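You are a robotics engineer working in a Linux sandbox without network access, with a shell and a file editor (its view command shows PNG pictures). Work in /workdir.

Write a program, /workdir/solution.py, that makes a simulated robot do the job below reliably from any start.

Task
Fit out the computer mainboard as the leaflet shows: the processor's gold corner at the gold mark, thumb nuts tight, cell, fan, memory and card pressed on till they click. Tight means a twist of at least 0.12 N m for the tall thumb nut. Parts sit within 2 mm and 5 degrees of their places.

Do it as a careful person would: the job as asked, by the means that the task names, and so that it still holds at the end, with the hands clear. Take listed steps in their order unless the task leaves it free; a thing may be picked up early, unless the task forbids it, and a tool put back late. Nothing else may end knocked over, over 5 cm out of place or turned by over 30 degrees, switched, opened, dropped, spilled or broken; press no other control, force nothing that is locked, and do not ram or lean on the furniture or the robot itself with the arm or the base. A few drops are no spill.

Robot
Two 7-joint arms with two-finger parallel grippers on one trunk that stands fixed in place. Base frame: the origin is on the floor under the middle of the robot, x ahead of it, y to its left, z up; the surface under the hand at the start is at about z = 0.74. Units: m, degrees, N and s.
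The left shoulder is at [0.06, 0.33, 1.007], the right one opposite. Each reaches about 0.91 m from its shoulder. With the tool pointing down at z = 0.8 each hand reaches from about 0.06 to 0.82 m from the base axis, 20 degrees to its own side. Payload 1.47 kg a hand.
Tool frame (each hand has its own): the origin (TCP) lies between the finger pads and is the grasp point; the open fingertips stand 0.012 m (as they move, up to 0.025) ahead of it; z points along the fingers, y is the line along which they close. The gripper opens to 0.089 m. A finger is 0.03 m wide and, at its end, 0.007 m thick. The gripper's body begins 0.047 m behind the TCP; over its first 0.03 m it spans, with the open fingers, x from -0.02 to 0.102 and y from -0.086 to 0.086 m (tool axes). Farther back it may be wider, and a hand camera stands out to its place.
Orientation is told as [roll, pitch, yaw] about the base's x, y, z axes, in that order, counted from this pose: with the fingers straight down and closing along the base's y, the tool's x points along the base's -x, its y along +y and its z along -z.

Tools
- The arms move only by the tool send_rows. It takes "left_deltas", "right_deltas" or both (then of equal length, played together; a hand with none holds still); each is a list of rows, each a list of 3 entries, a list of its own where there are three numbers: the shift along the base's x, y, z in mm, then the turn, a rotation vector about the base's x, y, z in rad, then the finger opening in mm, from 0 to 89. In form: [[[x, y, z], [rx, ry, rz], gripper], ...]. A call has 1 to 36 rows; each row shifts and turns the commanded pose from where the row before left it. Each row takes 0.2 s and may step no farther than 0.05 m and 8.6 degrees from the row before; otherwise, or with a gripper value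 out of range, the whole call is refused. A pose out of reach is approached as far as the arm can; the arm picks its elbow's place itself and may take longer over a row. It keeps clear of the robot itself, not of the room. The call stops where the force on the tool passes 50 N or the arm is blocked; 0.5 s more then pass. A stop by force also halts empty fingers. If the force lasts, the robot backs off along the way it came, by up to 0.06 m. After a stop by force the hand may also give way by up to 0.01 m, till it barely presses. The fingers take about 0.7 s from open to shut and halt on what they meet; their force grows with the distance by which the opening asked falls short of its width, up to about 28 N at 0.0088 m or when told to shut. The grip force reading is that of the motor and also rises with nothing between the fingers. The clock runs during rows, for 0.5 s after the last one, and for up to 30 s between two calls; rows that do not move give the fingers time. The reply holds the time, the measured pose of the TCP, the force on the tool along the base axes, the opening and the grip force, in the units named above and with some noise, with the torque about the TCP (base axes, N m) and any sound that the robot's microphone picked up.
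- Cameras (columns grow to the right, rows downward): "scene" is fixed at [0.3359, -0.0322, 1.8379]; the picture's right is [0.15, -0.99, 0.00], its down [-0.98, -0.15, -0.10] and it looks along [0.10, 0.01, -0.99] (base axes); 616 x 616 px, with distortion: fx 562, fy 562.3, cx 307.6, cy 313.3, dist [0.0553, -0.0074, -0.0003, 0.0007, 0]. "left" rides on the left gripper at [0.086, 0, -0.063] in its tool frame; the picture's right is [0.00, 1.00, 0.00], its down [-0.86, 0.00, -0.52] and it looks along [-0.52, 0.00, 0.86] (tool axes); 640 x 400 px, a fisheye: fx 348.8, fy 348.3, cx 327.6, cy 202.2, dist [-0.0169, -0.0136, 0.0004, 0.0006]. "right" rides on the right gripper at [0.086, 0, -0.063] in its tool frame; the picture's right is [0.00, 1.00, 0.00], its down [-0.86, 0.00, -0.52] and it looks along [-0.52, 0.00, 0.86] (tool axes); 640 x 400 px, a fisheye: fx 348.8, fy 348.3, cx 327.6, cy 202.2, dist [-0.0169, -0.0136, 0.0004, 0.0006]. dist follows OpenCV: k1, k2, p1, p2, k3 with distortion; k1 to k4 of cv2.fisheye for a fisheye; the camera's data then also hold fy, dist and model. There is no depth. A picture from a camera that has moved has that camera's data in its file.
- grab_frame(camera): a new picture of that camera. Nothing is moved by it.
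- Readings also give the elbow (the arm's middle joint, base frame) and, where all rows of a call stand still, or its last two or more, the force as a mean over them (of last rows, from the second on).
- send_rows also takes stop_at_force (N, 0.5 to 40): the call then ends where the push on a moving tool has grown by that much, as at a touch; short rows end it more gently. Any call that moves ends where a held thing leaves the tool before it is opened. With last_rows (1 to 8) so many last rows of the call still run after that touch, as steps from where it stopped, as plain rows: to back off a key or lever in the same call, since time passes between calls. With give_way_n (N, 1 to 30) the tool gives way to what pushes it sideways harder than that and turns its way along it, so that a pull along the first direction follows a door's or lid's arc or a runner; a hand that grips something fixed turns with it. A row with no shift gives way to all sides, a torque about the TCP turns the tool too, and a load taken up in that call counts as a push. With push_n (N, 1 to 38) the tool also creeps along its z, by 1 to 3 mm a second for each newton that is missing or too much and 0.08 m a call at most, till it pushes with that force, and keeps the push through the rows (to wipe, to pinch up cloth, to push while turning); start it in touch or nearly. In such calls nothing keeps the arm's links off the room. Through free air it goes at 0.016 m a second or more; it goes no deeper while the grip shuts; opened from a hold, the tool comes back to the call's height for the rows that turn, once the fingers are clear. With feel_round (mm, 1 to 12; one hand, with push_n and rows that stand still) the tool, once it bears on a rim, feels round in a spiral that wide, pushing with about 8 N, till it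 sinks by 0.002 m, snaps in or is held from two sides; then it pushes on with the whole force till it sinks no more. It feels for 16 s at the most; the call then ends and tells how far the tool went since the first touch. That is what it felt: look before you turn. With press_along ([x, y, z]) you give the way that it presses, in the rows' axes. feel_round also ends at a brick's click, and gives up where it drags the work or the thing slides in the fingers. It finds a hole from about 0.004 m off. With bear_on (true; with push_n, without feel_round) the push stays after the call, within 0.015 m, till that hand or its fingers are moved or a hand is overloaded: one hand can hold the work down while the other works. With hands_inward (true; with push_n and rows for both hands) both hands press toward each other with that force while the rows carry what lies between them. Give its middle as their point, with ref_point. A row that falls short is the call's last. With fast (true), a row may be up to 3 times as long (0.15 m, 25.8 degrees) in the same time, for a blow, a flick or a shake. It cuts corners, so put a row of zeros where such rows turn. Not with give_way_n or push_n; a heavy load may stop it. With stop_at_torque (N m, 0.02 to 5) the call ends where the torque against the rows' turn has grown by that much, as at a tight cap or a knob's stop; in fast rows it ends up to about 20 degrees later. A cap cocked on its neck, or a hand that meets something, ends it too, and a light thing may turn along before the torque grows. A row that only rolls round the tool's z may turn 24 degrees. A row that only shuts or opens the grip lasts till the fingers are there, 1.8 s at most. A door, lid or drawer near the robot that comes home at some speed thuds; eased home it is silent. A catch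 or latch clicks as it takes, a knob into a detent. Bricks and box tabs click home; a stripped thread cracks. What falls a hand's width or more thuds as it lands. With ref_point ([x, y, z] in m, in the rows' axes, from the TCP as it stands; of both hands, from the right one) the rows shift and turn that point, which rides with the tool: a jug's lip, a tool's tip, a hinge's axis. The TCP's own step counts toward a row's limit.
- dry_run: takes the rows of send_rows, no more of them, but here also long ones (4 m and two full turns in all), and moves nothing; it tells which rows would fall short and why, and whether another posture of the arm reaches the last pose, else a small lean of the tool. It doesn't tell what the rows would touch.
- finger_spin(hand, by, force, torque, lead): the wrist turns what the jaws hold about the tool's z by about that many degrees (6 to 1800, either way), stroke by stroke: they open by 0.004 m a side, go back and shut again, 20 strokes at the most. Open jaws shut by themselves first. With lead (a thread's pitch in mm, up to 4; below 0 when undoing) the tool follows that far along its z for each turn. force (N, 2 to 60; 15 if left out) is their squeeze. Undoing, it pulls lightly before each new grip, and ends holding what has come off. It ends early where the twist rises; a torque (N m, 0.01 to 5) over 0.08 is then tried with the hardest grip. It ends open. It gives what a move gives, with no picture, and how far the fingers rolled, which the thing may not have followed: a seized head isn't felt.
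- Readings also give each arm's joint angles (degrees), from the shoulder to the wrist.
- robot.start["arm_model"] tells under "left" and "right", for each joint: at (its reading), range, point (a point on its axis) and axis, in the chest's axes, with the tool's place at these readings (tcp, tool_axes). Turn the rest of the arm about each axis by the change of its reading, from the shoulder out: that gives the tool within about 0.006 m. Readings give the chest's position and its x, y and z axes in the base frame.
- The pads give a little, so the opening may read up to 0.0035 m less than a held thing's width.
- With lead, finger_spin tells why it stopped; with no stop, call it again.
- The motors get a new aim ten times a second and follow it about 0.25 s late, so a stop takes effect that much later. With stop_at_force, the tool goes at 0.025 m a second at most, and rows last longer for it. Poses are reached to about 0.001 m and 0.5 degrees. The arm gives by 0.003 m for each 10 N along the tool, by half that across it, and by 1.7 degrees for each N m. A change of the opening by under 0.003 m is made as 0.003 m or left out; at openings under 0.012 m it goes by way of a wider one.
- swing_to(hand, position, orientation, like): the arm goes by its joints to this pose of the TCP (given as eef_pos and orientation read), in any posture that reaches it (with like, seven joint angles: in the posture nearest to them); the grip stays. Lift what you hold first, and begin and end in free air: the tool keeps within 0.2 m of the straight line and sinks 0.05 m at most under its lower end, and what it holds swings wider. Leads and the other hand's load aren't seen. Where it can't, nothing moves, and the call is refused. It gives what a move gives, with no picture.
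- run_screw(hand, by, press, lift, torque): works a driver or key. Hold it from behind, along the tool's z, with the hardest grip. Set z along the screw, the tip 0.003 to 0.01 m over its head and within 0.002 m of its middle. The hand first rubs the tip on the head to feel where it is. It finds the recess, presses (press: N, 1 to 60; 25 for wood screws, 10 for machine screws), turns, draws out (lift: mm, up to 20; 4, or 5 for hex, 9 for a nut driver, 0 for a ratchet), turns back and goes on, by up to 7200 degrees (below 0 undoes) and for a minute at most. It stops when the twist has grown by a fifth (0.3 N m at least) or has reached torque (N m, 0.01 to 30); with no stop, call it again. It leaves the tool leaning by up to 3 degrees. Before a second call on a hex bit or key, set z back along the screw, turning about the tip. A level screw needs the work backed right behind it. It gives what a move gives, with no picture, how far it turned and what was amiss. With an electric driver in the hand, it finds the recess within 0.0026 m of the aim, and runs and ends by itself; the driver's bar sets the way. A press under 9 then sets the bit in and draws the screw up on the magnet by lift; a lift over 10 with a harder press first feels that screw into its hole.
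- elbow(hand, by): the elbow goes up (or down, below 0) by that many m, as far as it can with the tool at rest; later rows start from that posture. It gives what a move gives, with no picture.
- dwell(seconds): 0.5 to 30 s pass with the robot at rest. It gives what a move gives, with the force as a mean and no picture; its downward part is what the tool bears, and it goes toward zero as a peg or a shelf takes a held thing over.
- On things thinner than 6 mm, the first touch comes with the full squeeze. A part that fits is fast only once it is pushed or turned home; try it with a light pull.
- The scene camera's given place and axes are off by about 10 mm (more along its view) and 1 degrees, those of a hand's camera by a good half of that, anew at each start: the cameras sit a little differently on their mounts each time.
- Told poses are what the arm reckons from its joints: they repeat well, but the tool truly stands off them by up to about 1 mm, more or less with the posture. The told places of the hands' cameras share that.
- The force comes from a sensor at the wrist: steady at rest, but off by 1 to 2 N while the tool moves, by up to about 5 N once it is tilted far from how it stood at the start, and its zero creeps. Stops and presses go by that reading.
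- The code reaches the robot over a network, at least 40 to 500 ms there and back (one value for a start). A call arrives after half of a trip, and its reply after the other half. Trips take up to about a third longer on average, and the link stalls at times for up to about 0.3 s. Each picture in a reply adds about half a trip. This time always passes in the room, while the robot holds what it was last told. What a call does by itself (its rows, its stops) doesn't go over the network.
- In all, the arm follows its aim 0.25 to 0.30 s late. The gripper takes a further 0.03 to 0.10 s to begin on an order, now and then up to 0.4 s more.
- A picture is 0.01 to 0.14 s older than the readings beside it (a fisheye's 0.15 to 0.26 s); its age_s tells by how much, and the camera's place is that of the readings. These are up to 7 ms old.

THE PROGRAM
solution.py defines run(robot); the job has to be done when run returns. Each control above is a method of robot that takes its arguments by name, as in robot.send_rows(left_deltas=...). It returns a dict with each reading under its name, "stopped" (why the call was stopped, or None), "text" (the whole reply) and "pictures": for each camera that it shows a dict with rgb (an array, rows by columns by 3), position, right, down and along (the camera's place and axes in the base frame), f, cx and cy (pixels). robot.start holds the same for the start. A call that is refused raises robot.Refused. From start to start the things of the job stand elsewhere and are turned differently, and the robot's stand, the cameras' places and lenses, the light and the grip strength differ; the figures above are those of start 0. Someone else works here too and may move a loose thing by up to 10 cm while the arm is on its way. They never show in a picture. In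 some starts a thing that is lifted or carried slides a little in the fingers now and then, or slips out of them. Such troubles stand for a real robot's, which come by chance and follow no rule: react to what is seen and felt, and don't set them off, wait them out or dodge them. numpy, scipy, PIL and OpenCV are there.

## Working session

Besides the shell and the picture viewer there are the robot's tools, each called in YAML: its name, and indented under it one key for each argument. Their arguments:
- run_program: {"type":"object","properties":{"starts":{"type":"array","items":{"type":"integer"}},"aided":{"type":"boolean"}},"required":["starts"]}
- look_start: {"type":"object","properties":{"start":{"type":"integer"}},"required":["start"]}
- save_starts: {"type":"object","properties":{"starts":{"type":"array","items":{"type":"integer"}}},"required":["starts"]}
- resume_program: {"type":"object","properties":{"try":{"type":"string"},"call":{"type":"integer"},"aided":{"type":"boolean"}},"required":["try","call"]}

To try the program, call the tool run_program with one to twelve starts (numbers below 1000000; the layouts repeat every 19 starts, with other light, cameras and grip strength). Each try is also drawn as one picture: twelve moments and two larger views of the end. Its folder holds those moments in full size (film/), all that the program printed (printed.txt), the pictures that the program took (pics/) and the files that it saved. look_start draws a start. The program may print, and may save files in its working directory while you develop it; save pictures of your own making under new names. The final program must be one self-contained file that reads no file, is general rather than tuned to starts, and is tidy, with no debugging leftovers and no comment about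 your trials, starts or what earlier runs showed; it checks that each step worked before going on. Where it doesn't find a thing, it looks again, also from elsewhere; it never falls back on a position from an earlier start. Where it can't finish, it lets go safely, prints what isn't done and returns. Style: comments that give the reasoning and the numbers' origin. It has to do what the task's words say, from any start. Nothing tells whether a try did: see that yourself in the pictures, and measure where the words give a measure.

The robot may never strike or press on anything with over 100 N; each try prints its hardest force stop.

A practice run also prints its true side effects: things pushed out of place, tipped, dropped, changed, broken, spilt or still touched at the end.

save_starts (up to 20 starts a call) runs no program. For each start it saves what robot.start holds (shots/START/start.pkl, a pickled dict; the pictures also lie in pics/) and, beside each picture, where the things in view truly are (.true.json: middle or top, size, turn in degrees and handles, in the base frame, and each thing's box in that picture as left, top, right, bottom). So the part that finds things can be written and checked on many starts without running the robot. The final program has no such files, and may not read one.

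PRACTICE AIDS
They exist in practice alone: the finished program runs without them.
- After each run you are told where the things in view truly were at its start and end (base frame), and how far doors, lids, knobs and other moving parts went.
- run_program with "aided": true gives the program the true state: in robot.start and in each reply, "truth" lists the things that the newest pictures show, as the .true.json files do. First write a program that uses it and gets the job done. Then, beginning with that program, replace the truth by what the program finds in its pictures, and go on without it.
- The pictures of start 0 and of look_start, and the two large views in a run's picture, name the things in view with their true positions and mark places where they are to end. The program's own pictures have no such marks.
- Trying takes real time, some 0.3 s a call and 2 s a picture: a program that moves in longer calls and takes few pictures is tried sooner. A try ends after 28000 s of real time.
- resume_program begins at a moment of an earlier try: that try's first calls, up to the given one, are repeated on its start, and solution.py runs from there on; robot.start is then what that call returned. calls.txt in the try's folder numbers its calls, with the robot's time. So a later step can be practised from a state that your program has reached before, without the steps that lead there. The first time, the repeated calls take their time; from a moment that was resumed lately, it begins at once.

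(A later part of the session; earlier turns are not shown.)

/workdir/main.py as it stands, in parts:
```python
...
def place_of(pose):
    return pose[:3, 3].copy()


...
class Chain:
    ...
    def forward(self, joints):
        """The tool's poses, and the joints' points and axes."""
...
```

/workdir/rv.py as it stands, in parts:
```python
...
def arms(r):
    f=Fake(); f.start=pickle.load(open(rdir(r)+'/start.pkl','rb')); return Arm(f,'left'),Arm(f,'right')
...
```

```bash
cd /workdir; ls runs/022_start5 runs/022_start5/film; cat > q1.py <<'E'
from rv import *
L,R=arms('22_5')
for q in ([16,-42,2,175,-23,20,37],[12,-44,1,177,-20,18,31],[2,-42,0,150,0,72,2],[106.2, -31.3, -86.5, 109.6, -32.4, 75.1, -150.4]):
    t,p,a=R.chain.forward(np.array([q],float)); print(q); print(p[0].round(0).tolist(), place_of(t[0]))
print(R.chain.range)
E
python3 q1.py; G='#' W=200 ./lg 22_2 | awk -F'[# ]' '$2>=0' | grep -n 'stop_at_torque' | sed -n '1,400p' | tail -80 | head -5; grep -n 'is not on its stud' runs/022_start2/log.txt
```

```text
runs/022_start5:
calls.txt
film
film.png
log.txt
pics
printed.txt
snapshot.py
solution.py
start.pkl
views.pkl

runs/022_start5/film:
00_0s.png
01_15s.png
02_27s.png
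03_32s.png
04_48s.png
05_60s.png
06_73s.png
07_89s.png
08_99s.png
09_105s.png
10_118s.png
11_127s.png
[16, -42, 2, 175, -23, 20, 37]
[[60.0, -330.0, 1007.0], [60.0, -330.0, 1007.0], [-128.0, -384.0, 1225.0], [-91.0, -372.0, 1260.0], [199.0, -284.0, 1083.0], [199.0, -284.0, 1083.0], [299.0, -238.0, 1028.0]] [ 373.75 -238.87  898.41]
[12, -44, 1, 177, -20, 18, 31]
[[60.0, -330.0, 1007.0], [60.0, -330.0, 1007.0], [-139.0, -372.0, 1218.0], [-102.0, -364.0, 1254.0], [194.0, -299.0, 1077.0], [194.0, -299.0, 1077.0], [300.0, -261.0, 1027.0]] [ 376.33 -261.08  898.53]
[2, -42, 0, 150, 0, 72, 2]
[[60.0, -330.0, 1007.0], [60.0, -330.0, 1007.0], [-136.0, -337.0, 1225.0], [-97.0, -336.0, 1260.0], [253.0, -323.0, 1228.0], [253.0, -323.0, 1228.0], [328.0, -320.0, 1131.0]] [ 328.4  -320.41  981.03]
[106.2, -31.3, -86.5, 109.6, -32.4, 75.1, -150.4]
[[60.0, -330.0, 1007.0], [60.0, -330.0, 1007.0], [103.0, -476.0, 1257.0], [152.0, -459.0, 1259.0], [475.0, -323.0, 1234.0], [475.0, -323.0, 1234.0], [541.0, -286.0, 1137.0]] [ 541.2  -285.48  987.57]
[[-175.  175.]
 [-116.  118.]
 [-175.  175.]
 [  -3.  181.]
 [-175.  175.]
 [ -95.  178.]
 [-175.  175.]]
280:#350 R 11 [0. -0. -0.5] 210deg g7.7 {'stop_at_torque': 0.1} -> [675.6,7.1,835.2] [-0.3,-0.3,106.8] F [0.0,0.5,-0.2] T [0.03,0.06,-0.02] o17.5 26.3 
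284:#354 R 11 [0. 0. -0.5] 210deg g7.7 {'stop_at_torque': 0.1} -> [675.6,7.1,835.3] [-0.3,-0.3,106.8] F [-0.4,0.1,0.0] T [-0.04,0.01,-0.03] o17.5 25.8 
288:#358 R 11 [0. 0. -0.5] 210deg g7.7 {'stop_at_torque': 0.1} -> [675.4,7.0,835.2] [-0.2,-0.2,106.5] F [0.5,0.5,-1.8] T [-0.03,0.0,-0.02] o17.5 26.1 
292:#362 R 11 [0. 0. -0.5] 210deg g7.7 {'stop_at_torque': 0.1} -> [675.8,6.9,835.3] [-0.2,-0.2,106.8] F [-0.2,-0.6,0.1] T [0.01,0.03,-0.02] o17.5 25.9 
296:#366 R 11 [0. 0. -0.5] 210deg g7.7 {'stop_at_torque': 0.1} -> [675.7,7.1,834.9] [-0.2,-0.3,106.6] F [0.3,0.1,-1.6] T [0.05,0.0,-0.03] o17.5 26.6 
902:@ PRINT the thumb nut is not on its stud; trying again
```

```bash
cd /workdir; n=$(./lg 22_2 | grep -n 'is not on its stud' | cut -d: -f1); W=170 ./lg 22_2 $((n-22)) $((n+1)); echo; n=$(./lg 22_2 | grep -n 'stroke left g2(w18 c2.7) 13' | cut -d: -f1); W=170 ./lg 22_2 $n $((n+16))
```

```text
#667 L 14 [-1.2 -4.9 0.] 90deg g26.2 -> [751.3,74.8,838.3] [0.0,16.0,-149.3] F [0.0,0.3,-0.4] T [-0.03,0.01,-0.03] o26.5 0.0 
#668 L 3 [0 0 0] g7.7 -> [752.1,73.7,838.5] [0.2,16.1,-148.9] F [2.0,-1.7,-0.3] T [-0.02,-0.06,-0.02] o17.5 26.6 
#669 L 13 [1.2 4.9 -0.2] 90deg g7.7 {'stop_at_torque': 0.1} -> [753.6,79.8,838.3] [-0.1,16.6,120.8] F [4.2,-1.8,-0.5] T [-0.15,-0.06,0.01] o17.5 26.2 
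#670 L 3 [0 0 0] g26.2 -> [753.6,79.8,838.3] [-0.1,16.6,120.7] F [-0.2,0.4,-0.6] T [-0.09,-0.02,-0.02] o26.5 0.0 
#671 L 14 [-1.2 -4.9 0.] 90deg g26.2 -> [750.7,75.2,837.7] [0.0,16.0,-149.3] F [0.3,0.0,-0.1] T [0.0,0.07,-0.01] o26.5 0.0 
#672 L 3 [0 0 0] g7.7 -> [751.5,73.7,838.5] [0.2,16.1,-149.3] F [3.5,-2.5,-0.3] T [-0.02,0.03,-0.02] o17.5 26.7 
#673 L 13 [1.2 4.9 -0.2] 90deg g7.7 {'stop_at_torque': 0.1} -> [753.6,80.3,838.1] [0.2,16.3,120.8] F [2.4,-1.2,-0.5] T [-0.1,0.0,0.0] o17.5 26.7 
#674 L 3 [0 0 0] g26.2 -> [753.0,80.7,838.0] [0.2,16.3,120.8] F [-0.2,0.0,-0.4] T [-0.02,-0.01,0.0] o26.5 0.1 
#675 L 14 [-1.2 -4.9 0.] 90deg g26.2 -> [751.5,75.1,838.1] [0.2,15.9,-149.3] F [0.2,-0.2,-0.1] T [0.04,0.04,-0.01] o26.5 0.1 
#676 L 3 [0 0 0] g7.7 -> [752.4,74.2,838.7] [0.3,16.0,-148.9] F [2.5,-1.8,-0.3] T [-0.01,0.01,-0.02] o17.5 26.4 
#677 L 13 [1.2 4.9 -0.2] 90deg g7.7 {'stop_at_torque': 0.1} -> [753.8,79.8,838.2] [-0.1,16.4,120.8] F [4.1,-2.0,-0.3] T [-0.11,-0.02,0.0] o17.5 26.6 
#678 L 3 [0 0 0] g26.2 -> [753.9,79.9,838.2] [-0.1,16.4,120.8] F [-0.1,0.1,-0.4] T [-0.02,0.01,-0.01] o26.5 0.0 
#679 L 14 [-1.2 -4.9 0.] 90deg g26.2 -> [751.3,75.7,837.4] [0.2,15.8,-149.3] F [0.2,-0.1,-0.1] T [0.02,0.05,-0.01] o26.5 0.1 
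#680 L 3 [0 0 0] g7.7 -> [751.9,74.2,838.2] [0.4,15.9,-149.3] F [2.6,-2.3,-0.4] T [0.01,-0.01,-0.01] o17.5 26.5 
#681 L 13 [1.2 4.9 -0.2] 90deg g7.7 {'stop_at_torque': 0.1} -> [753.5,80.2,837.9] [-0.1,16.3,120.9] F [1.7,-1.9,-0.3] T [-0.08,-0.07,0.01] o17.5 26.2 
#682 L 3 [0 0 0] g26.2 -> [752.1,80.9,838.1] [-0.1,16.3,120.9] F [-0.3,0.1,-0.5] T [-0.03,-0.02,-0.01] o26.5 0.0 
#683 L 14 [-1.2 -4.9 0.] 90deg g26.2 -> [750.9,76.3,837.7] [0.1,16.0,-149.2] F [0.4,-0.3,-0.2] T [0.05,0.08,0.0] o26.5 0.2 
#684 L 3 [0 0 0] g7.7 -> [751.4,74.3,838.4] [0.3,16.1,-149.3] F [2.7,-2.4,-0.2] T [-0.07,-0.03,-0.02] o17.3 25.9 
#685 L 13 [1.2 4.9 -0.2] 90deg g7.7 {'stop_at_torque': 0.1} -> [753.1,80.8,838.2] [0.0,16.5,120.7] F [1.9,-1.9,-0.5] T [-0.07,-0.03,0.02] o17.3 25.7 
#686 L 3 [0 0 0] g26.2 -> [752.4,80.9,838.2] [-0.1,16.0,120.7] F [0.0,0.2,-0.3] T [-0.03,0.02,-0.01] o25.9 0.2 
#687 L 14 [-1.2 -4.9 0.] 90deg g26.2 -> [751.0,75.6,838.2] [0.3,16.3,-149.2] F [0.0,0.2,-0.3] T [-0.02,0.01,-0.03] o25.9 0.0 
#688 L 3 [0 0 0] g7.7 -> [751.2,75.2,841.3] [0.5,16.3,-149.2] F [-1.0,-0.9,3.7] T [0.0,0.04,-0.02] o7.6 0.0 
@ PRINT the thumb nut is not on its stud; trying again
@ PLAN thumb nut [719.1 354.5 749.1] left g19(w10 c5.0) > g2(w18 c2.7) cost 15.7 to [19.5 69.5 18.7] 1s 06:02:14

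@ stroke left g2(w18 c2.7) 13
#591 L swing -> [754.8,71.7,863.1] [0.2,15.9,-148.6] F [0.6,-0.2,0.0] T [0.04,0.1,0.01] o24.3 0.0 
#592 L 3 [0. 0. 0.] g26.2 -> [754.8,71.6,863.2] [0.2,15.9,-148.6] F [0.6,-0.2,-0.2] T [0.04,0.1,0.01] o24.3 0.0 
@ board [682.6 25.8 756.4] yaw -96.0 tilt 0.0 0.72 of 101 [0. 0.4 -0. 0. 0. 0.1]
#594 L 3 [-0.2 0.3 -10.7] g26.2 -> [755.1,71.8,853.3] [-0.3,16.0,-148.8] F [0.4,-0.1,-0.1] T [0.02,0.07,0.0] o24.3 0.1 
#595 L 12 [-0.5 0.1 -14.8] g26.2 {'F': 5} -> [753.7,71.6,838.3] [-0.3,16.0,-148.3] F [0.3,-0.3,-0.2] T [0.06,0.05,0.01] o24.3 0.0 
#596 L 3 [0 0 0] g7.7 -> [753.7,71.2,838.3] [0.3,15.9,-148.1] F [0.9,-1.6,-0.1] T [0.03,0.05,0.01] o18.1 26.3 
#597 L 13 [1.2 4.9 -0.2] 90deg g7.7 {'stop_at_torque': 0.1} -> [755.3,77.1,838.1] [0.2,16.2,121.5] F [3.2,0.1,-0.4] T [0.02,0.04,0.02] o18.1 26.1 
#598 L 3 [0 0 0] g26.2 -> [754.4,77.2,838.0] [0.2,16.2,121.5] F [0.0,0.1,-0.6] T [-0.03,0.01,-0.02] o26.7 0.1 
#599 L 14 [-1.2 -4.9 0.] 90deg g26.2 -> [753.4,71.4,838.3] [0.3,16.3,-148.4] F [0.6,-0.2,-0.2] T [0.04,0.1,0.01] o26.7 0.0 
#600 L 3 [0 0 0] g7.7 -> [753.5,71.1,838.5] [0.4,16.3,-148.4] F [1.3,-1.1,0.0] T [-0.01,0.05,-0.01] o18.1 25.7 
#601 L 13 [1.2 4.9 -0.2] 90deg g7.7 {'stop_at_torque': 0.1} -> [755.1,77.6,838.0] [0.2,16.1,121.4] F [3.4,0.0,-0.4] T [0.0,0.04,0.02] o18.1 26.1 
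#602 L 3 [0 0 0] g26.2 -> [754.6,77.3,837.9] [0.2,16.1,121.9] F [0.1,-0.2,-0.3] T [0.02,0.02,0.0] o26.5 0.1 
#603 L 14 [-1.2 -4.9 0.] 90deg g26.2 -> [752.9,72.0,837.7] [-0.1,16.1,-148.4] F [0.7,-0.4,-0.3] T [0.08,0.11,0.01] o26.5 0.1 
#604 L 3 [0 0 0] g7.7 -> [753.2,71.1,838.0] [0.1,16.1,-148.4] F [2.7,-1.9,-0.1] T [-0.04,0.09,-0.01] o18.1 26.3 
#605 L 13 [1.2 4.9 -0.2] 90deg g7.7 {'stop_at_torque': 0.1} -> [754.7,78.0,838.0] [0.1,16.2,121.6] F [0.4,1.3,-0.5] T [0.03,0.04,-0.02] o18.1 26.2 
#606 L 3 [0 0 0] g26.2 -> [754.6,77.3,837.9] [0.1,16.2,121.6] F [0.2,0.4,-0.3] T [-0.05,0.04,-0.02] o26.5 0.1 
```

View /workdir/runs/022_start5/film/10_118s.png

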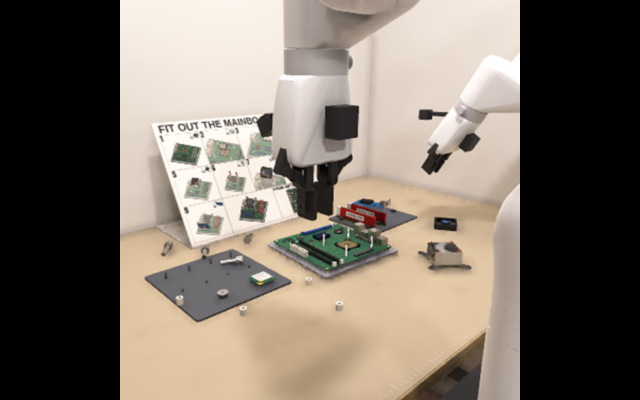

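```bash
cd /workdir; cat data.py k16.py c2.py; ls runs | tr '\n' ' '; for s in 1 2 7 8 11 12 13 3 0; do echo "== $s"; grep -n -B3 'left the tool\|has slipped' runs/022_start$s/log.txt | cut -c1-150 | head -8; done
```

```text
from exp import *
def rundir(s): return '/workdir/runs/%03d_start%d'%(19 if s in (1,2,3,5,6,7,8,9) else 20,s)
def data(s):
    d=rundir(s); V=[pickle.load(open(f,'rb')) for f in sorted(glob.glob(d+'/view*.pkl'))]
    cams={}
    for n in('left','right'):
        c=Camera(); c.mount,B=pickle.load(open(d+'/cal_%s.pkl'%n,'rb')); cams[n]=c
        if n=='left': BL=B
    for v in V: v.camera=cams[v.hand]; v.original=v; v.blank=np.zeros((400,640),np.uint8)
    return V,BL,pickle.load(open(d+'/start.pkl','rb'))
def truths(V,st=None):
    known={}
    for tr in ([st.get('truth')] if st else [])+[v.truth for v in V]:
        for t in tr or []:
            L=known.setdefault(t['name'],[])
            if not any(norm(np.subtract(t['centre'],u['centre']))<.01 for u in L): L.append(t)
    return known
def mosaic(V,z=742,res=1.0,x0=280,x1=960,y0=-560,y1=620):
    g=lattice(x0,x1,y0,y1,res)[::-1,::-1]; out=np.zeros(g.shape[:2]+(3,)); best=np.full(g.shape[:2],1e9)
    for v in V:
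        c,sh=v.plan(at_height(g,float(z))); d=norm(g-v.pose[:2,3],axis=-1); m=sh&(d<best); out[m]=c[m]; best[m]=d[m]
    return out
# offline plans for all layouts
from k8 import *
import k8
class FakeRobot: pass
PLACES={PROCESSOR:[shift(*SOCKET,3.1)],CELL:[shift(*HOLDER,2.7)],SPACER:[shift(*p,3) for p in STUDS],SINK:[shift(*SOCKET,7.4)],NUT:[shift(*p,13.7) for p in STUDS],FAN:[shift(*SOCKET,41)],STICK:[shift(x,21.4,1) for x in MEMORY_SLOTS],CARD:[shift(-22,CARD_SLOT,0.7)]}
KS={k.name:k for k in vars(main).values() if isinstance(k,Kind)}
def scene_of(s):
    f='/tmp/scene%d.pkl'%s
    if not os.path.exists(f):
        V,S,things,mats=go(s); pickle.dump([(t.kind.name,t.pose,t.kind.rests.index(t.rest)) for t in things+mats],open(f,'wb'))
    sc=Scene(); sc.table=740.4; A=[Thing(KS[n],p,KS[n].rests[r]) for n,p,r in pickle.load(open(f,'rb'))]
    sc.board=A[0].pose; sc.things=A[1:]
    r=FakeRobot(); r.start=pickle.load(open(rundir(s)+'/start.pkl','rb'))
    return sc,(Arm(r,'left'),Arm(r,'right'))
def gname(kind,g): return 'g%d'%GRIPS[kind].index(g)+'^%.0f'%np.degrees(np.arcsin(min(abs(g.pose[:3,2])[abs(g.pose[:3,2])>1e-3].min() if (abs(g.pose[:3,2])>1e-3).sum()>1 else 0,1)))
def pname(kind,p): return 'NONE' if p is None else '%s%s%s%s %.1f'%(p.arm.name[0].upper(),gname(kind,p.grip),'>'+gname(kind,p.handover[1]) if p.handover else '','' if p.final else '>STAGE',p.cost)
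if __name__=='__main__':
  for s in map(int,sys.argv[1:]):
    sc,arms=scene_of(s); o=[]; T=time.time()
    for kind,places in PLACES.items():
        places=list(places); txt=kind.name[-4:]
        for t in [t for t in sc.things if t.kind is kind]:
            p=plan_for(sc,arms,t,np.array(places)); txt+=' '+pname(kind,p)
            if p and not p.final:
                t.pose=p.goal; p=plan_for(sc,arms,t,np.array(places)); txt+='+'+pname(kind,p)
            i=0 if not p else int(np.argmin([norm(place_of(sc.board@q)-place_of(p.goal)) for q in places]))
            sc.mounted.append((kind,places.pop(i))); sc.things.remove(t); txt+=','
        o.append(txt)
    print(s,' '.join(o),'(%.0fs)'%(time.time()-T),flush=True)
from rv import *
import json
R=recs('21_0'); v=view(R[12]); A=arms('21_0')
T={}
for s in range(19):
    for f in glob.glob('shots/%d/**/*scene*.true.json'%s,recursive=True):
        j=json.load(open(f)); j=j if isinstance(j,list) else j.get('things',j)
        for t in j: T.setdefault(t['name'],[]).append(np.multiply(t.get('centre',[0,0,0]),1000))
for k,p in T.items(): p=np.array(p); print(k,len(p),p.min(0)[:2],p.max(0)[:2])
g=lattice(290,880,-430,540,10)
def cover(x,y,yaw=0,z=1000.):
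    a=A[y<0]; t=a.raised(overhead(x,y,z,yaw),0)
    if not a.reaches(t[None])[0]: return None
    w=copy.copy(v); w.tool=t
    P=apply(inv(w.pose),at_height(g,748.)).reshape(-1,3)
    sh=w.shows(P).reshape(g.shape[:2])&(norm(g-w.pose[:2,3],axis=-1)<215)
    return cv2.erode(np.uint8(sh),np.ones((3,3)),borderValue=1)
print('reach');
for x in range(300,460,20): print(x,''.join('x' if cover(x,y) is not None else '.' for y in range(560,-320,-20)))
C={}
for x in range(340,800,20):
    for y in range(-280,540,20):
        c=cover(x,y)
        if c is not None: C[x,y]=c
W=np.ones(g.shape[:2]); W[(abs(g[...,0]-620)<70)&(abs(g[...,1]-30)<60)]=0; W[(g[...,0]>840)]*=0.2;  W[(g[...,0]<330)]*=0.5
rng=np.random.default_rng(0); keys=list(C); M=np.array([C[k].ravel()>0 for k in keys]); w=W.ravel()
for n in (10,12):
  best=None
  for trial in range(12):
    S=list(rng.choice(len(keys),n))
    for it in range(6):
        for i in range(n):
            rest=M[S[:i]+S[i+1:]].sum(0); gain=w*np.where(rest==0,1,np.where(rest==1,0.1,0)); S[i]=int(np.argmax(M@gain))
    miss=(w*~M[S].any(0)).sum()
    if best is None or miss<best[0]: best=miss,S
  print(n,best[0],sorted(keys[i] for i in best[1]))
  Cc=M[best[1]].sum(0).reshape(g.shape[:2])
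  for i in range(g.shape[0]-1,-1,-3): print('%4d'%g[i,0,0],''.join(str(c) if c else '.' for c in Cc[i,::-2]))
002_start5 003_start0 004_start0 005_start0 006_start0 007_start0 008_start0 009_start0 010_start0 011_start0 012_start0 013_start0 014_start0 015_start0 016_start0 017_start0 018_start1 018_start14 018_start3 018_start5 019_start1 019_start2 019_start3 019_start4 019_start5 019_start6 019_start7 019_start8 019_start9 020_start0 020_start10 020_start11 020_start12 020_start13 020_start14 020_start15 020_start16 020_start17 020_start18 020_start4 021_start0 021_start4 022_start0 022_start1 022_start10 022_start11 022_start12 022_start13 022_start2 022_start3 022_start5 022_start6 022_start7 022_start8 == 1
118-#89 t=191 L send_ 3 rows [ 0.  0. 25.] 0deg g20.2  -> [560.2, 155.9, 821.7] [-0.1, 0.2, 90.3] F [0.0, 0.2, -0.2] T [-0.02, 0.0, 0.0] o30.0 23.5 q 
119-@ insert
120-#90 t=193 L send_ 3 rows [ 0.2  0.6 14.3] 0deg g20.2  -> [560.4, 155.5, 835.9] [-0.2, 0.2, 90.3] F [-0.2, 0.2, -0.3] T [-0.02, -0.03, 0.0] o30.0 2
121:#91 t=195 L swing   -> [647.6, -10.9, 836.4] [0.1, 0.0, 90.3] F [-0.3, 0.0, 0.1] T [-0.01, -0.02, -0.01] o20.1 0.1 q [29, 50, 1, 64, -1, 66, -59] 
122:@ PRINT the processor has slipped out of the fingers; trying again
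== 2
414-@ hold True 17.5 of 17.7 [-0.5  0.   0.3]
415-@ release [  38.4 -260.1   57.8] yaw 6.0 tilt 41.4
416-#288 t=546 L send_ 3 rows [0 0 0] 0deg g25.8  -> [419.9, 22.4, 838.1] [0.0, -41.3, -90.2] F [-0.3, 0.3, -1.0] T [-0.13, -0.01, 0.04] o25.9 0.1 q [
417:#289 t=547 L send_ 6 rows [ 0.  19.8 22.5] 0deg g25.8  -> [420.1, 41.9, 859.2] [0.1, -41.3, -90.2] F [-0.3, 0.6, -0.7] T [-0.13, 0.01, 0.03] o25.9
418:@ PRINT the left arm was stopped: stopped in row 4 (right hand): the held thing left the tool; the commanded pose is now the measured one; trying 
419-@ put_down
420-#290 t=549 R send_ 6 rows [  0.6  -1.  126.2] 0deg g7.7  -> [421.1, -26.6, 986.6] [-0.5, -41.4, 90.1] F [-0.2, 0.8, -0.5] T [-0.03, 0.04, -0.09] o
421:@ PRINT the thumb nut has slipped out of the fingers; trying again
== 7
== 8
384-#268 t=466 L send_ 6 rows [ 0.  0. 20.] 0deg g45.5  -> [336.1, -115.6, 800.0] [0.0, 8.2, 111.4] F [-0.2, 0.7, -1.9] T [-0.09, -0.01, 0.0] o56.0 27
385-#269 t=467 L send_ 3 rows [ 0.  0. 25.] 0deg g45.5  -> [335.8, -115.9, 825.4] [0.0, 8.2, 111.4] F [0.0, 0.5, -1.6] T [-0.07, 0.02, 0.0] o56.0 27.8
386-@ insert
387:#270 t=469 L swing   -> [545.5, -30.9, 838.0] [-0.8, 6.0, 103.7] F [3.6, 7.2, 0.7] T [-0.62, 0.29, -0.05] o45.5 0.2 q [35, 30, 1, 99, 4, 46, -43] 
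388:@ PRINT the heat sink has slipped out of the fingers; trying again
--
484-#346 t=592 L send_ 18 rows [-0.  -0.6 -9.2] 0deg g21.8 {'stop_at_force': 3} -> [668.6, 328.1, 771.0] [0.2, -5.8, 74.1] F [-0.4, 0.7, 0.2] T [-0.1,
485-#347 t=593 L send_ 3 rows [0 0 0] 0deg g0.0  -> [668.4, 328.4, 770.8] [-0.2, -5.8, 74.1] F [-1.0, 1.4, 2.5] T [-0.04, -0.04, 0.01] o9.6 27.9 q [0,
== 11
== 12
== 13
== 3
== 0
```

```bash
cd /workdir; sed -n 484,492p runs/022_start8/log.txt | cut -c1-330; grep -n -B4 'left the tool\|has slipped' runs/021_start*/log.txt | cut -c1-260; ls /tmp/scene*.pkl; sed -n 112,123p runs/022_start1/log.txt | cut -c1-200;  sed -n 380,388p runs/022_start8/log.txt | cut -c1-200
```

```text
#346 t=592 L send_ 18 rows [-0.  -0.6 -9.2] 0deg g21.8 {'stop_at_force': 3} -> [668.6, 328.1, 771.0] [0.2, -5.8, 74.1] F [-0.4, 0.7, 0.2] T [-0.1, -0.06, 0.0] o22.0 0.0 q [0, 40, 2, 94, -10, 45, -97]  (3.7s)
#347 t=593 L send_ 3 rows [0 0 0] 0deg g0.0  -> [668.4, 328.4, 770.8] [-0.2, -5.8, 74.1] F [-1.0, 1.4, 2.5] T [-0.04, -0.04, 0.01] o9.6 27.9 q [0, 40, 2, 95, -10, 44, -97]  (1.5s)
@ hold True 9.6 of 9.8 [ 0.4  0.  -2. ]
#348 t=595 L send_ 6 rows [ 0.  0. 20.] 0deg g0.0  -> [668.2, 328.2, 790.8] [-0.3, -5.7, 74.1] F [-0.6, 0.6, 0.4] T [-0.09, -0.08, -0.01] o0.0 21.6 q [0, 37, 2, 95, -10, 46, -98] ['stopped in row 6 (left hand): the held thing left the tool'] (1.9s)
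@ PRINT the thumb nut has slipped out of the fingers; trying again
@ seek thumb nut [670.5 335.8 772.1]
#349 t=596 L send_ 3 rows [ 0.  0. 20.] 0deg g20.0  -> [668.5, 328.2, 810.9] [-0.3, -5.7, 74.1] F [-0.5, 0.5, 0.1] T [-0.08, -0.07, -0.01] o20.0 0.0 q [0, 36, 3, 94, -9, 49, -98]  (0.7s)
#350 t=598 L swing   -> [608.7, 385.3, 882.2] [0.0, 30.9, 179.8] F [-0.4, 0.2, 0.3] T [-0.04, -0.03, -0.03] o20.0 0.0 q [-2, 9, -2, 134, 22, 6, -26]  (1.7s)
#351 t=600 L send_ 3 rows [0. 0. 0.] 0deg g20.0  -> [608.8, 385.9, 882.1] [0.1, 30.9, 180.0] F [-0.3, 0.7, 0.1] T [-0.09, -0.04, -0.08] o20.0 0.0 q [-2, 9, -2, 134, 23, 6, -26]  (1.0s)
runs/021_start0/log.txt-149-#107 t=242 L send_ 6 rows [ 0.  0. 20.] 0deg g10.0  -> [560.1, 290.9, 796.6] [0.0, -0.2, -90.0] F [-0.4, -0.1, -0.1] T [0.03, -0.06, -0.01] o20.1 24.2 q [5, 20, 0, 121, 1, 38, 94]  (2.9s)
runs/021_start0/log.txt-150-#108 t=243 L send_ 3 rows [ 0.  0. 25.] 0deg g10.0  -> [560.1, 291.0, 821.6] [0.0, -0.2, -90.0] F [-0.4, 0.0, -0.1] T [0.02, -0.06, -0.01] o20.1 23.4 q [5, 18, -1, 120, 1, 42, 94]  (2.5s)
runs/021_start0/log.txt-151-@ insert
runs/021_start0/log.txt-152-#109 t=245 L send_ 3 rows [ 0.3  0.4 13.2] 0deg g10.0  -> [560.4, 290.8, 834.6] [0.0, -0.2, -90.0] F [-0.2, 0.0, 0.0] T [0.01, -0.03, -0.01] o20.1 23.9 q [5, 16, -1, 120, 0, 44, 94]  (2.5s)
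runs/021_start0/log.txt:153:#110 t=247 L swing   -> [573.4, 247.6, 836.2] [0.1, -0.2, -128.0] F [-0.1, -0.8, -0.2] T [0.05, -0.02, 0.0] o9.9 0.1 q [9, 19, 0, 115, 0, 46, 61] ['stopped (left hand): the held thing left the tool'] (2.7s)
runs/021_start0/log.txt:154:@ SETBACK the cell has slipped out of the fingers
/tmp/scene0.pkl
/tmp/scene1.pkl
/tmp/scene10.pkl
/tmp/scene11.pkl
/tmp/scene12.pkl
/tmp/scene13.pkl
/tmp/scene14.pkl
/tmp/scene15.pkl
/tmp/scene16.pkl
/tmp/scene17.pkl
/tmp/scene18.pkl
/tmp/scene2.pkl
/tmp/scene3.pkl
/tmp/scene4.pkl
/tmp/scene5.pkl
/tmp/scene6.pkl
/tmp/scene7.pkl
/tmp/scene8.pkl
/tmp/scene9.pkl
#84 t=179 L send_ 3 rows [  0.1  -0.9 -10. ] 0deg g34.2  -> [559.8, 154.3, 813.4] [0.0, -0.1, 90.2] F [-0.2, 0.3, 0.3] T [-0.05, -0.03, 0.0] o33.9 0.1 q [19, 23, 0, 114, 0, 43, -70]  (1.2s)
#85 t=182 L send_ 12 rows [  0.2   0.9 -27.4] 0deg g34.2 {'stop_at_force': 5} -> [560.5, 155.2, 785.9] [-0.1, 0.2, 89.8] F [-0.1, 0.3, 0.4] T [-0.04, -0.01, 0.0] o33.9 0.1 q [19, 26, 0, 114, 0, 39, -7
#86 t=186 L send_ 18 rows [-0.5 -0.  -9.4] 0deg g34.2 {'stop_at_force': 3} -> [560.1, 155.3, 777.1] [-0.1, 0.2, 90.3] F [0.8, 0.0, 1.5] T [-0.01, 0.03, 0.0] o33.9 0.5 q [19, 27, 0, 115, 0, 38, -70]  (
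#87 t=188 L send_ 3 rows [0 0 0] 0deg g20.2  -> [560.2, 155.2, 777.5] [-0.1, 0.1, 90.3] F [-0.8, 0.3, 3.3] T [0.01, -0.01, 0.0] o30.0 22.1 q [19, 27, 0, 115, 0, 38, -70]  (1.7s)
@ hold True 30.0 of 30.2 [ 0.   0.  -0.5]
#88 t=190 L send_ 6 rows [ 0.  0. 20.] 0deg g20.2  -> [560.2, 155.7, 796.2] [-0.2, 0.2, 90.3] F [-0.2, 0.1, -0.1] T [-0.01, -0.02, -0.01] o30.0 22.9 q [19, 25, 0, 114, 0, 41, -70]  (2.2s)
#89 t=191 L send_ 3 rows [ 0.  0. 25.] 0deg g20.2  -> [560.2, 155.9, 821.7] [-0.1, 0.2, 90.3] F [0.0, 0.2, -0.2] T [-0.02, 0.0, 0.0] o30.0 23.5 q [19, 22, 1, 114, 0, 44, -70]  (1.5s)
@ insert
#90 t=193 L send_ 3 rows [ 0.2  0.6 14.3] 0deg g20.2  -> [560.4, 155.5, 835.9] [-0.2, 0.2, 90.3] F [-0.2, 0.2, -0.3] T [-0.02, -0.03, 0.0] o30.0 22.9 q [19, 20, 1, 113, 0, 46, -70]  (1.2s)
#91 t=195 L swing   -> [647.6, -10.9, 836.4] [0.1, 0.0, 90.3] F [-0.3, 0.0, 0.1] T [-0.01, -0.02, -0.01] o20.1 0.1 q [29, 50, 1, 64, -1, 66, -59] ['stopped (left hand): the held thing left the tool'] 
@ PRINT the processor has slipped out of the fingers; trying again
@ seek processor [647.6 -10.9 812.3]
#265 t=459 L send_ 12 rows [ -0.3  -0.4 -27.3] 0deg g69.5 {'stop_at_force': 5} -> [337.4, -115.7, 788.7] [0.0, 8.2, 111.9] F [-0.1, 0.3, 0.4] T [-0.04, 0.0, 0.01] o69.6 0.1 q [56, 22, 2, 124, 2, 27, -
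#266 t=462 L send_ 16 rows [-0.7 -0.1 -8.3] 0deg g69.5 {'stop_at_force': 3} -> [335.8, -115.8, 779.7] [0.0, 8.2, 111.4] F [-0.1, 0.6, 0.2] T [-0.08, 0.0, 0.0] o69.6 0.2 q [56, 23, 2, 124, 2, 25, -12] 
#267 t=464 L send_ 3 rows [0 0 0] 0deg g45.5  -> [336.1, -115.8, 780.0] [0.0, 8.2, 111.4] F [0.8, 0.5, 1.1] T [-0.01, -0.01, -0.01] o56.0 27.3 q [56, 23, 2, 124, 2, 25, -12]  (1.6s)
@ hold True 56.0 of 55.5 [ 0.3  0.  -0.3]
#268 t=466 L send_ 6 rows [ 0.  0. 20.] 0deg g45.5  -> [336.1, -115.6, 800.0] [0.0, 8.2, 111.4] F [-0.2, 0.7, -1.9] T [-0.09, -0.01, 0.0] o56.0 27.6 q [56, 20, 2, 124, 2, 28, -12]  (2.1s)
#269 t=467 L send_ 3 rows [ 0.  0. 25.] 0deg g45.5  -> [335.8, -115.9, 825.4] [0.0, 8.2, 111.4] F [0.0, 0.5, -1.6] T [-0.07, 0.02, 0.0] o56.0 27.8 q [55, 17, 2, 123, 2, 32, -12]  (1.6s)
@ insert
#270 t=469 L swing   -> [545.5, -30.9, 838.0] [-0.8, 6.0, 103.7] F [3.6, 7.2, 0.7] T [-0.62, 0.29, -0.05] o45.5 0.2 q [35, 30, 1, 99, 4, 46, -43] ['stopped (left hand): the held thing left the tool'] 
@ PRINT the heat sink has slipped out of the fingers; trying again
```

```bash
cd /workdir; cat k8.py; for s in 0 7 8 11 12; do grep -h END runs/022_start$s/log.txt; tail -3 runs/022_start$s/calls.txt | cut -c1-100; done; G='@' W=150 ./lg 22_3 | grep -A60 'PLAN memory' | head -90
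```

```text
from data import *
NAMES={'processor':PROCESSOR,'coin cell':CELL,'nylon spacer':SPACER,'finned heat sink':SINK,'tall thumb nut':NUT,'square fan':FAN,'memory stick':STICK,'network card':CARD}
QUICK=os.environ.get('Q')
def balance(V,B):
    for n in('left','right'):
        W=[v for v in V if v.hand==n and v.tag in('cal','overview')]; rim=apply(B,at_height(np.array([p for t in np.arange(-90,91,6.) for p in((t,102),(t,-102),(102,t),(-102,t))]),-9.0))
        c=np.median(np.vstack([v.colours(rim) for v in W]),0); W[0].camera.balance=np.float32(c.mean()/c*[.98,.99,1.03])
def go(s,until=None):
    V,B,st=data(s); balance(V,B); S=[v for v in V if v.tag=='survey' and (s!=9 or 1)]; K=truths(V[:18])
    things=[Thing(MAINBOARD,B)]; mats=[]
    def floor(p):
        z=740.4
        for m in mats:
            q=apply(inv(m.pose),[p[0],p[1],0])
            for b in m.kind.shape.boxes:
                if (b[1]-b[0])[:2].min()>11 and (q[:2]>b[0,:2]-2).all() and (q[:2]<b[1,:2]+2).all(): z=max(z,m.pose[2,3]+b[1,2])
        return z
    out=[]; T=time.time()
    for kind,n in ((LEAFLET,1),(PEG_MAT,1),(CLIP_MAT,1),(STICK,2),(CARD,1),(FAN,1),(SINK,1),(PROCESSOR,1),(NUT,4),(CELL,1),(SPACER,4)):
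        if until and any(k.endswith(until) and NAMES[k] is kind for k in NAMES): return V,S,things,mats,floor,K
        if kind is NUT and not QUICK: pickle.dump([(t.kind.name,t.pose) for t in things+mats],open('/tmp/known%d.pkl'%s,'wb'))
        if QUICK and kind not in (NUT,CELL,SPACER):
            if kind is LEAFLET:
                KS={k.name:k for k in vars(main).values() if isinstance(k,Kind)}; A=[Thing(KS[n],p) for n,p in pickle.load(open('/tmp/known%d.pkl'%s,'rb'))]
                things[:]=[t for t in A if t.kind not in MATS]; mats[:]=[t for t in A if t.kind in MATS]
            continue
        t0=time.time(); name=[k for k in NAMES if NAMES[k] is kind]; txt=''
        peg=[m for m in mats if m.kind is PEG_MAT]
        for i in range(n):
            for c,r in ([(place_of(B)+[190,0,0],200)] if kind is LEAFLET else [(place_of(peg[0].pose),r) for r in {CELL:(110,300),NUT:(270,400),SPACER:(280,450),PROCESSOR:(120,300)}[kind]] if kind in(CELL,NUT,SPACER,PROCESSOR) else [(place_of(B),700)]):
                t=search(kind,S,floor,things+mats,c,r)
                if t and t.evidence>8: break
            if not t: txt+=' none'; continue
            if name: txt+=' %.0f/%.0f'%(t.evidence,min(norm(np.multiply(u['centre'],1000)[:2]-t.middle[:2]) for u in K[name[0]]))+('*' if t.rest is not kind.rests[0] else '')
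            else: txt+=' %.0f'%t.evidence
            (mats if 'mat' in kind.name else things).append(t)
        out.append('%s%s (%.0fs)'%(kind.name[:5],txt,time.time()-t0))
    print(s,'; '.join(out),flush=True)
    return V,S,things,mats
if __name__=='__main__':
    for s in map(int,sys.argv[1:]): go(s)
@ END left: {} calls 949 2964 s wall, 66 s cpu 227 MB
947 1999.0 s grab_frame
948 2002.9 s swing_to
949 2004.5 s send_rows
@ END left: {} calls 977 2702 s wall, 89 s cpu 213 MB
975 1764.2 s grab_frame
976 1767.8 s swing_to
977 1769.1 s send_rows
@ END left: {} calls 1032 2935 s wall, 142 s cpu 216 MB
1030 1888.2 s grab_frame
1031 1890.5 s swing_to
1032 1891.7 s send_rows
@ END left: {} calls 879 2318 s wall, 77 s cpu 240 MB
876 1514.0 s grab_frame
877 1517.4 s swing_to
878 1518.6 s send_rows
@ END left: {} calls 864 2333 s wall, 65 s cpu 208 MB
862 1545.6 s grab_frame
863 1549.2 s swing_to
864 1550.5 s send_rows
@ PLAN memory stick [641.9 -186.8 761.7] right g0(w7 c0.0) cost 1.3 to [54. 21.4 1.] 0s 06:05:43
@ pick_up
@ examine memory stick [641.7 -187. 744.3] yaw -80.5 tilt 2.8 share 0.66 ev 110 rest 0 TRUE-mid [0. -0.2 -0.] tilt 3 yaw -80.0 moved [0. -1. -0.7]
@ hold True 6.6 of 6.8 [0.1 0. -0.2]
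@ insert
@ board [635.8 8.6 756.4] yaw -92.5 tilt 0.0 0.79 of 137 [0.2 0.2 -0. -0. -0. -0.]
@ load [-0.3 -0. 0.1 0.2 -0.6 -0.1 0. 0. 0.] 82/98 foot [53.9 20.6 39.7] TRUE-mid [-0.1 0.2 0.2] tilt 1 yaw -93.0
@ board [635.6 8.8 756.4] yaw -92.4 tilt 0.0 0.83 of 124 [-0.2 0.2 0. -0. -0. 0.1]
@ load [-0.1 0. 0.1 0.1 -0.1 -0. 0. 0. 0.] 83/98 foot [53.8 21.3 21.7] TRUE-mid [0.4 -0.2 0.1] tilt 1 yaw -93.0
@ lowered False [54. 21.6 10.1] yaw 0.0 tilt 0.1
@ press from [54. 21.6 10.1] yaw 0.0 tilt 0.1
@ pressed True [54.1 21.9 0.8] yaw 0.0 tilt 0.6
@ release [54.1 21.9 0.8] yaw 0.0 tilt 0.6
@ board [635.7 8.7 756.2] yaw -92.5 tilt 0.0 0.73 of 156 [0.1 -0.1 -0.2 -0. -0. -0.1]
@ IN PLACE memory stick True [0.4 -0.1 -0.2 0.1 0.4 0.1] 138/178 TRUE-mid [0.4 0.2 1.] tilt 0 yaw -93.0
@ PLAN memory stick [649.2 -230.9 761.1] right g8(w7 c0.5) cost 6.2 to [73. 21.4 1.] 0s 06:07:14
@ pick_up
@ examine memory stick [648.9 -229.6 743.7] yaw -80.3 tilt 0.6 share 0.56 ev 77 rest 0 TRUE-mid [-0. 0.7 0.5] tilt 3 yaw -80.0 moved [-0.1 1.1 -0.6]
@ hold True 6.6 of 6.8 [-0.1 0. 0.]
@ insert
@ board [635.9 8.8 756.3] yaw -92.6 tilt 0.0 0.68 of 148 [0.2 0.1 -0.1 -0. -0. -0.]
@ load [-0.2 -0. 0. 0.2 -0.5 -0.1 0. 0. 0.] 68/99 foot [73.1 21. 40.3] TRUE-mid [0.4 0.2 0.7] tilt 3 yaw -93.0
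@ board [635.9 8.8 756.4] yaw -92.5 tilt 0.0 0.64 of 132 [-0. -0.1 -0. -0. -0. 0.1]
@ load [-0. 0.1 0. 0.1 -0.1 -0.1 0. 0. 0.] 69/99 foot [73.1 21.1 21.7] TRUE-mid [0.2 0.1 0.2] tilt 2 yaw -93.0
@ lowered False [72.8 21.4 9.3] yaw 0.4 tilt 0.2
@ press from [72.8 21.4 9.3] yaw 0.4 tilt 0.2
@ pressed False [72. 22.7 -1.2] yaw 0.5 tilt 2.3
@ board [635.9 8.6 756.3] yaw -92.5 tilt 0.0 0.63 of 128 [0. -0.1 -0.1 -0. -0. -0.]
@ load [-1.3 -0.1 -0.2 -0.1 0.3 -0. 0. 0. 0.] 75/97 foot [72.6 20.6 21.8] TRUE-mid [0.7 -0.2 6.1] tilt 2 yaw -93.0
@ lowered False [72.5 21.6 9.4] yaw 0.1 tilt 0.2
@ press from [72.5 21.6 9.4] yaw 0.1 tilt 0.2
@ pressed False [72. 21.7 -1.2] yaw -0.1 tilt 2.2
@ board [636. 8.7 756.4] yaw -92.6 tilt 0.0 0.68 of 123 [0. 0.1 -0. -0. -0. -0.1]
@ load [-0.1 -0. -0.1 -0.1 -0.3 0. 0. 0. 0.] 78/97 foot [73.1 20.4 21.4] TRUE-mid [0.8 0.1 6.4] tilt 2 yaw -93.0
@ lowered False [73.4 21.8 9.] yaw -0.1 tilt 0.1
@ press from [73.4 21.8 9.] yaw -0.1 tilt 0.1
@ pressed False [72.9 21.8 -1.5] yaw -0.2 tilt 2.6
@ board [635.9 8.6 756.4] yaw -92.5 tilt 0.0 0.65 of 124 [-0. -0.1 0. -0. -0. 0.1]
@ load [-0. -0. -0.1 -0. -0.5 -0.1 0. 0. 0.] 81/97 foot [73.8 20.4 21.8] TRUE-mid [0.6 -0. 6.1] tilt 2 yaw -92.0
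@ lowered False [72.9 22.3 9.8] yaw 0.2 tilt 0.1
@ press from [72.9 22.3 9.8] yaw 0.2 tilt 0.1
@ pressed False [71.7 21.4 -1.2] yaw -0.0 tilt 2.2
@ board [635.8 8.7 756.3] yaw -92.5 tilt 0.0 0.64 of 131 [-0.1 0.1 -0.1 -0. -0. -0.]
@ load [-0. -0. -0.1 -0.1 -0.5 0. 0. 0. 0.] 79/97 foot [72.7 20.3 22.3] TRUE-mid [0.9 -0.2 6.6] tilt 2 yaw -93.0
@ lowered False [72.2 21.4 9.5] yaw -0.1 tilt 0.3
@ press from [72.2 21.4 9.5] yaw -0.1 tilt 0.3
@ pressed False [71.7 21.8 -1.1] yaw 0.4 tilt 2.7
@ board [636. 8.8 756.4] yaw -92.5 tilt 0.0 0.65 of 127 [0.2 0.1 0. -0. -0. 0.]
@ load [-0. -0. -0.1 -0.1 -0.2 0. 0. 0. 0.] 78/97 foot [73.6 20.8 22.2] TRUE-mid [0.4 -0.4 6.6] tilt 2 yaw -93.0
@ lowered False [73.6 21. 8.8] yaw 0.4 tilt 0.1
@ press from [73.6 21. 8.8] yaw 0.4 tilt 0.1
@ pressed False [72.4 21.6 -1.5] yaw 0.2 tilt 2.7
@ board [635.9 8.7 756.4] yaw -92.5 tilt 0.0 0.67 of 123 [-0.1 -0.1 -0. -0. -0. -0.]
@ load [0. 0. -0.1 -0.1 -0.2 0. 0. 0. 0.] 76/96 foot [73.7 22.2 22.7] TRUE-mid [1.1 -0.2 6.1] tilt 2 yaw -93.0
@ lowered False [74.5 21.1 9.5] yaw 0.1 tilt 0.4
@ press from [74.5 21.1 9.5] yaw 0.1 tilt 0.4
@ pressed False [73.4 21.8 -1.4] yaw -0.0 tilt 2.6
@ board [635.9 8.8 756.3] yaw -92.5 tilt 0.0 0.65 of 128 [0.1 0.2 -0.1 -0. -0. -0.]
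@ load [-0. -0. -0.1 -0.1 -0.1 -0. 0. 0. 0.] 75/96 foot [73.1 21.4 21.5] TRUE-mid [0.9 0.1 6.4] tilt 2 yaw -93.0
@ lowered False [74.1 23.7 10.] yaw -0.1 tilt 0.2
@ press from [74.1 23.7 10.] yaw -0.1 tilt 0.2
@ pressed False [73.6 21.6 -1.1] yaw -0.1 tilt 2.4
@ board [635.8 8.9 756.3] yaw -92.5 tilt 0.0 0.64 of 128 [-0.2 0.1 -0.1 -0. -0. 0.]
@ load [-0.1 -0. -0.1 -0.1 0.3 -0. 0. 0. 0.] 76/96 foot [72.9 22.1 22.] TRUE-mid [0.5 -0.2 5.9] tilt 1 yaw -93.0
@ lowered False [72.4 23.5 9.4] yaw -0.1 tilt 0.4
@ press from [72.4 23.5 9.4] yaw -0.1 tilt 0.4
@ pressed False [72.9 21.1 -0.9] yaw 0.1 tilt 2.7
@ board [636.1 8.9 756.4] yaw -92.5 tilt 0.0 0.66 of 134 [0.3 0.1 -0. -0. -0. 0.1]
@ load [-0.7 -0. -0.3 -0.1 2.4 -0.1 0. 0. 0.] 72/96 foot [72.5 21.4 22.2] TRUE-mid [1.4 -0.5 6.7] tilt 1 yaw -93.0
@ lowered False [70.6 21.5 9.] yaw -0.0 tilt 0.1
@ press from [70.6 21.5 9.] yaw -0.0 tilt 0.1
@ pressed False [83.8 22.3 0.6] yaw -0.2 tilt 1.8
@ board [636. 8.9 756.3] yaw -92.5 tilt 0.0 0.66 of 123 [-0.1 0. -0.1 -0. -0. -0.]
@ load [0. 0. -0. 0.1 0.2 0. 0. 0. 0.] 79/96 foot [72.6 22.3 22.7] TRUE-mid [1. -0.4 6.2] tilt 2 yaw -93.0
@ lowered True [72.2 20.8 17.1] yaw -0.2 tilt 0.5
@ board [635.9 8.8 756.3] yaw -92.4 tilt 0.0 0.64 of 125 [-0.1 -0.2 -0.1 -0. -0. 0.1]
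--
@ PLAN memory stick [420.7 -0.1 752.8] right g8(w7 c0.5) cost 5.1 to [73. 21.4 1.] 0s 06:26:17
@ pick_up
@ examine memory stick [414. 1.9 739.8] yaw -0.5 tilt 2.7 share 0.37 ev 13 rest 0 TRUE-mid [-4.7 -1.3 -13.5] tilt 90 yaw -75.0 moved [-6. 2.4 3.7]
@ PRINT the memory stick lies otherwise than it did; trying again
@ PLAN memory stick [414.7 2.3 756.5] right g8(w7 c0.5) cost 5.6 to [73. 21.4 1.] 0s 06:26:23
@ pick_up
@ examine None moved None
@ seek memory stick [414.7 2.3 756.5]
@ find memory stick [396.9 -30.2 740.] yaw -1.6 tilt 0.9 share 0.41 ev 21 rest 0 TRUE-mid [13.3 31. -13.7] tilt 90 yaw -75.0 1s
@ PRINT the memory stick is not where it was; trying again
@ PLAN memory stick [396.7 -30. 756.7] right g8(w7 c0.5) cost 5.2 to [73. 21.4 1.] 0s 06:26:43
@ pick_up
@ examine None moved None
```

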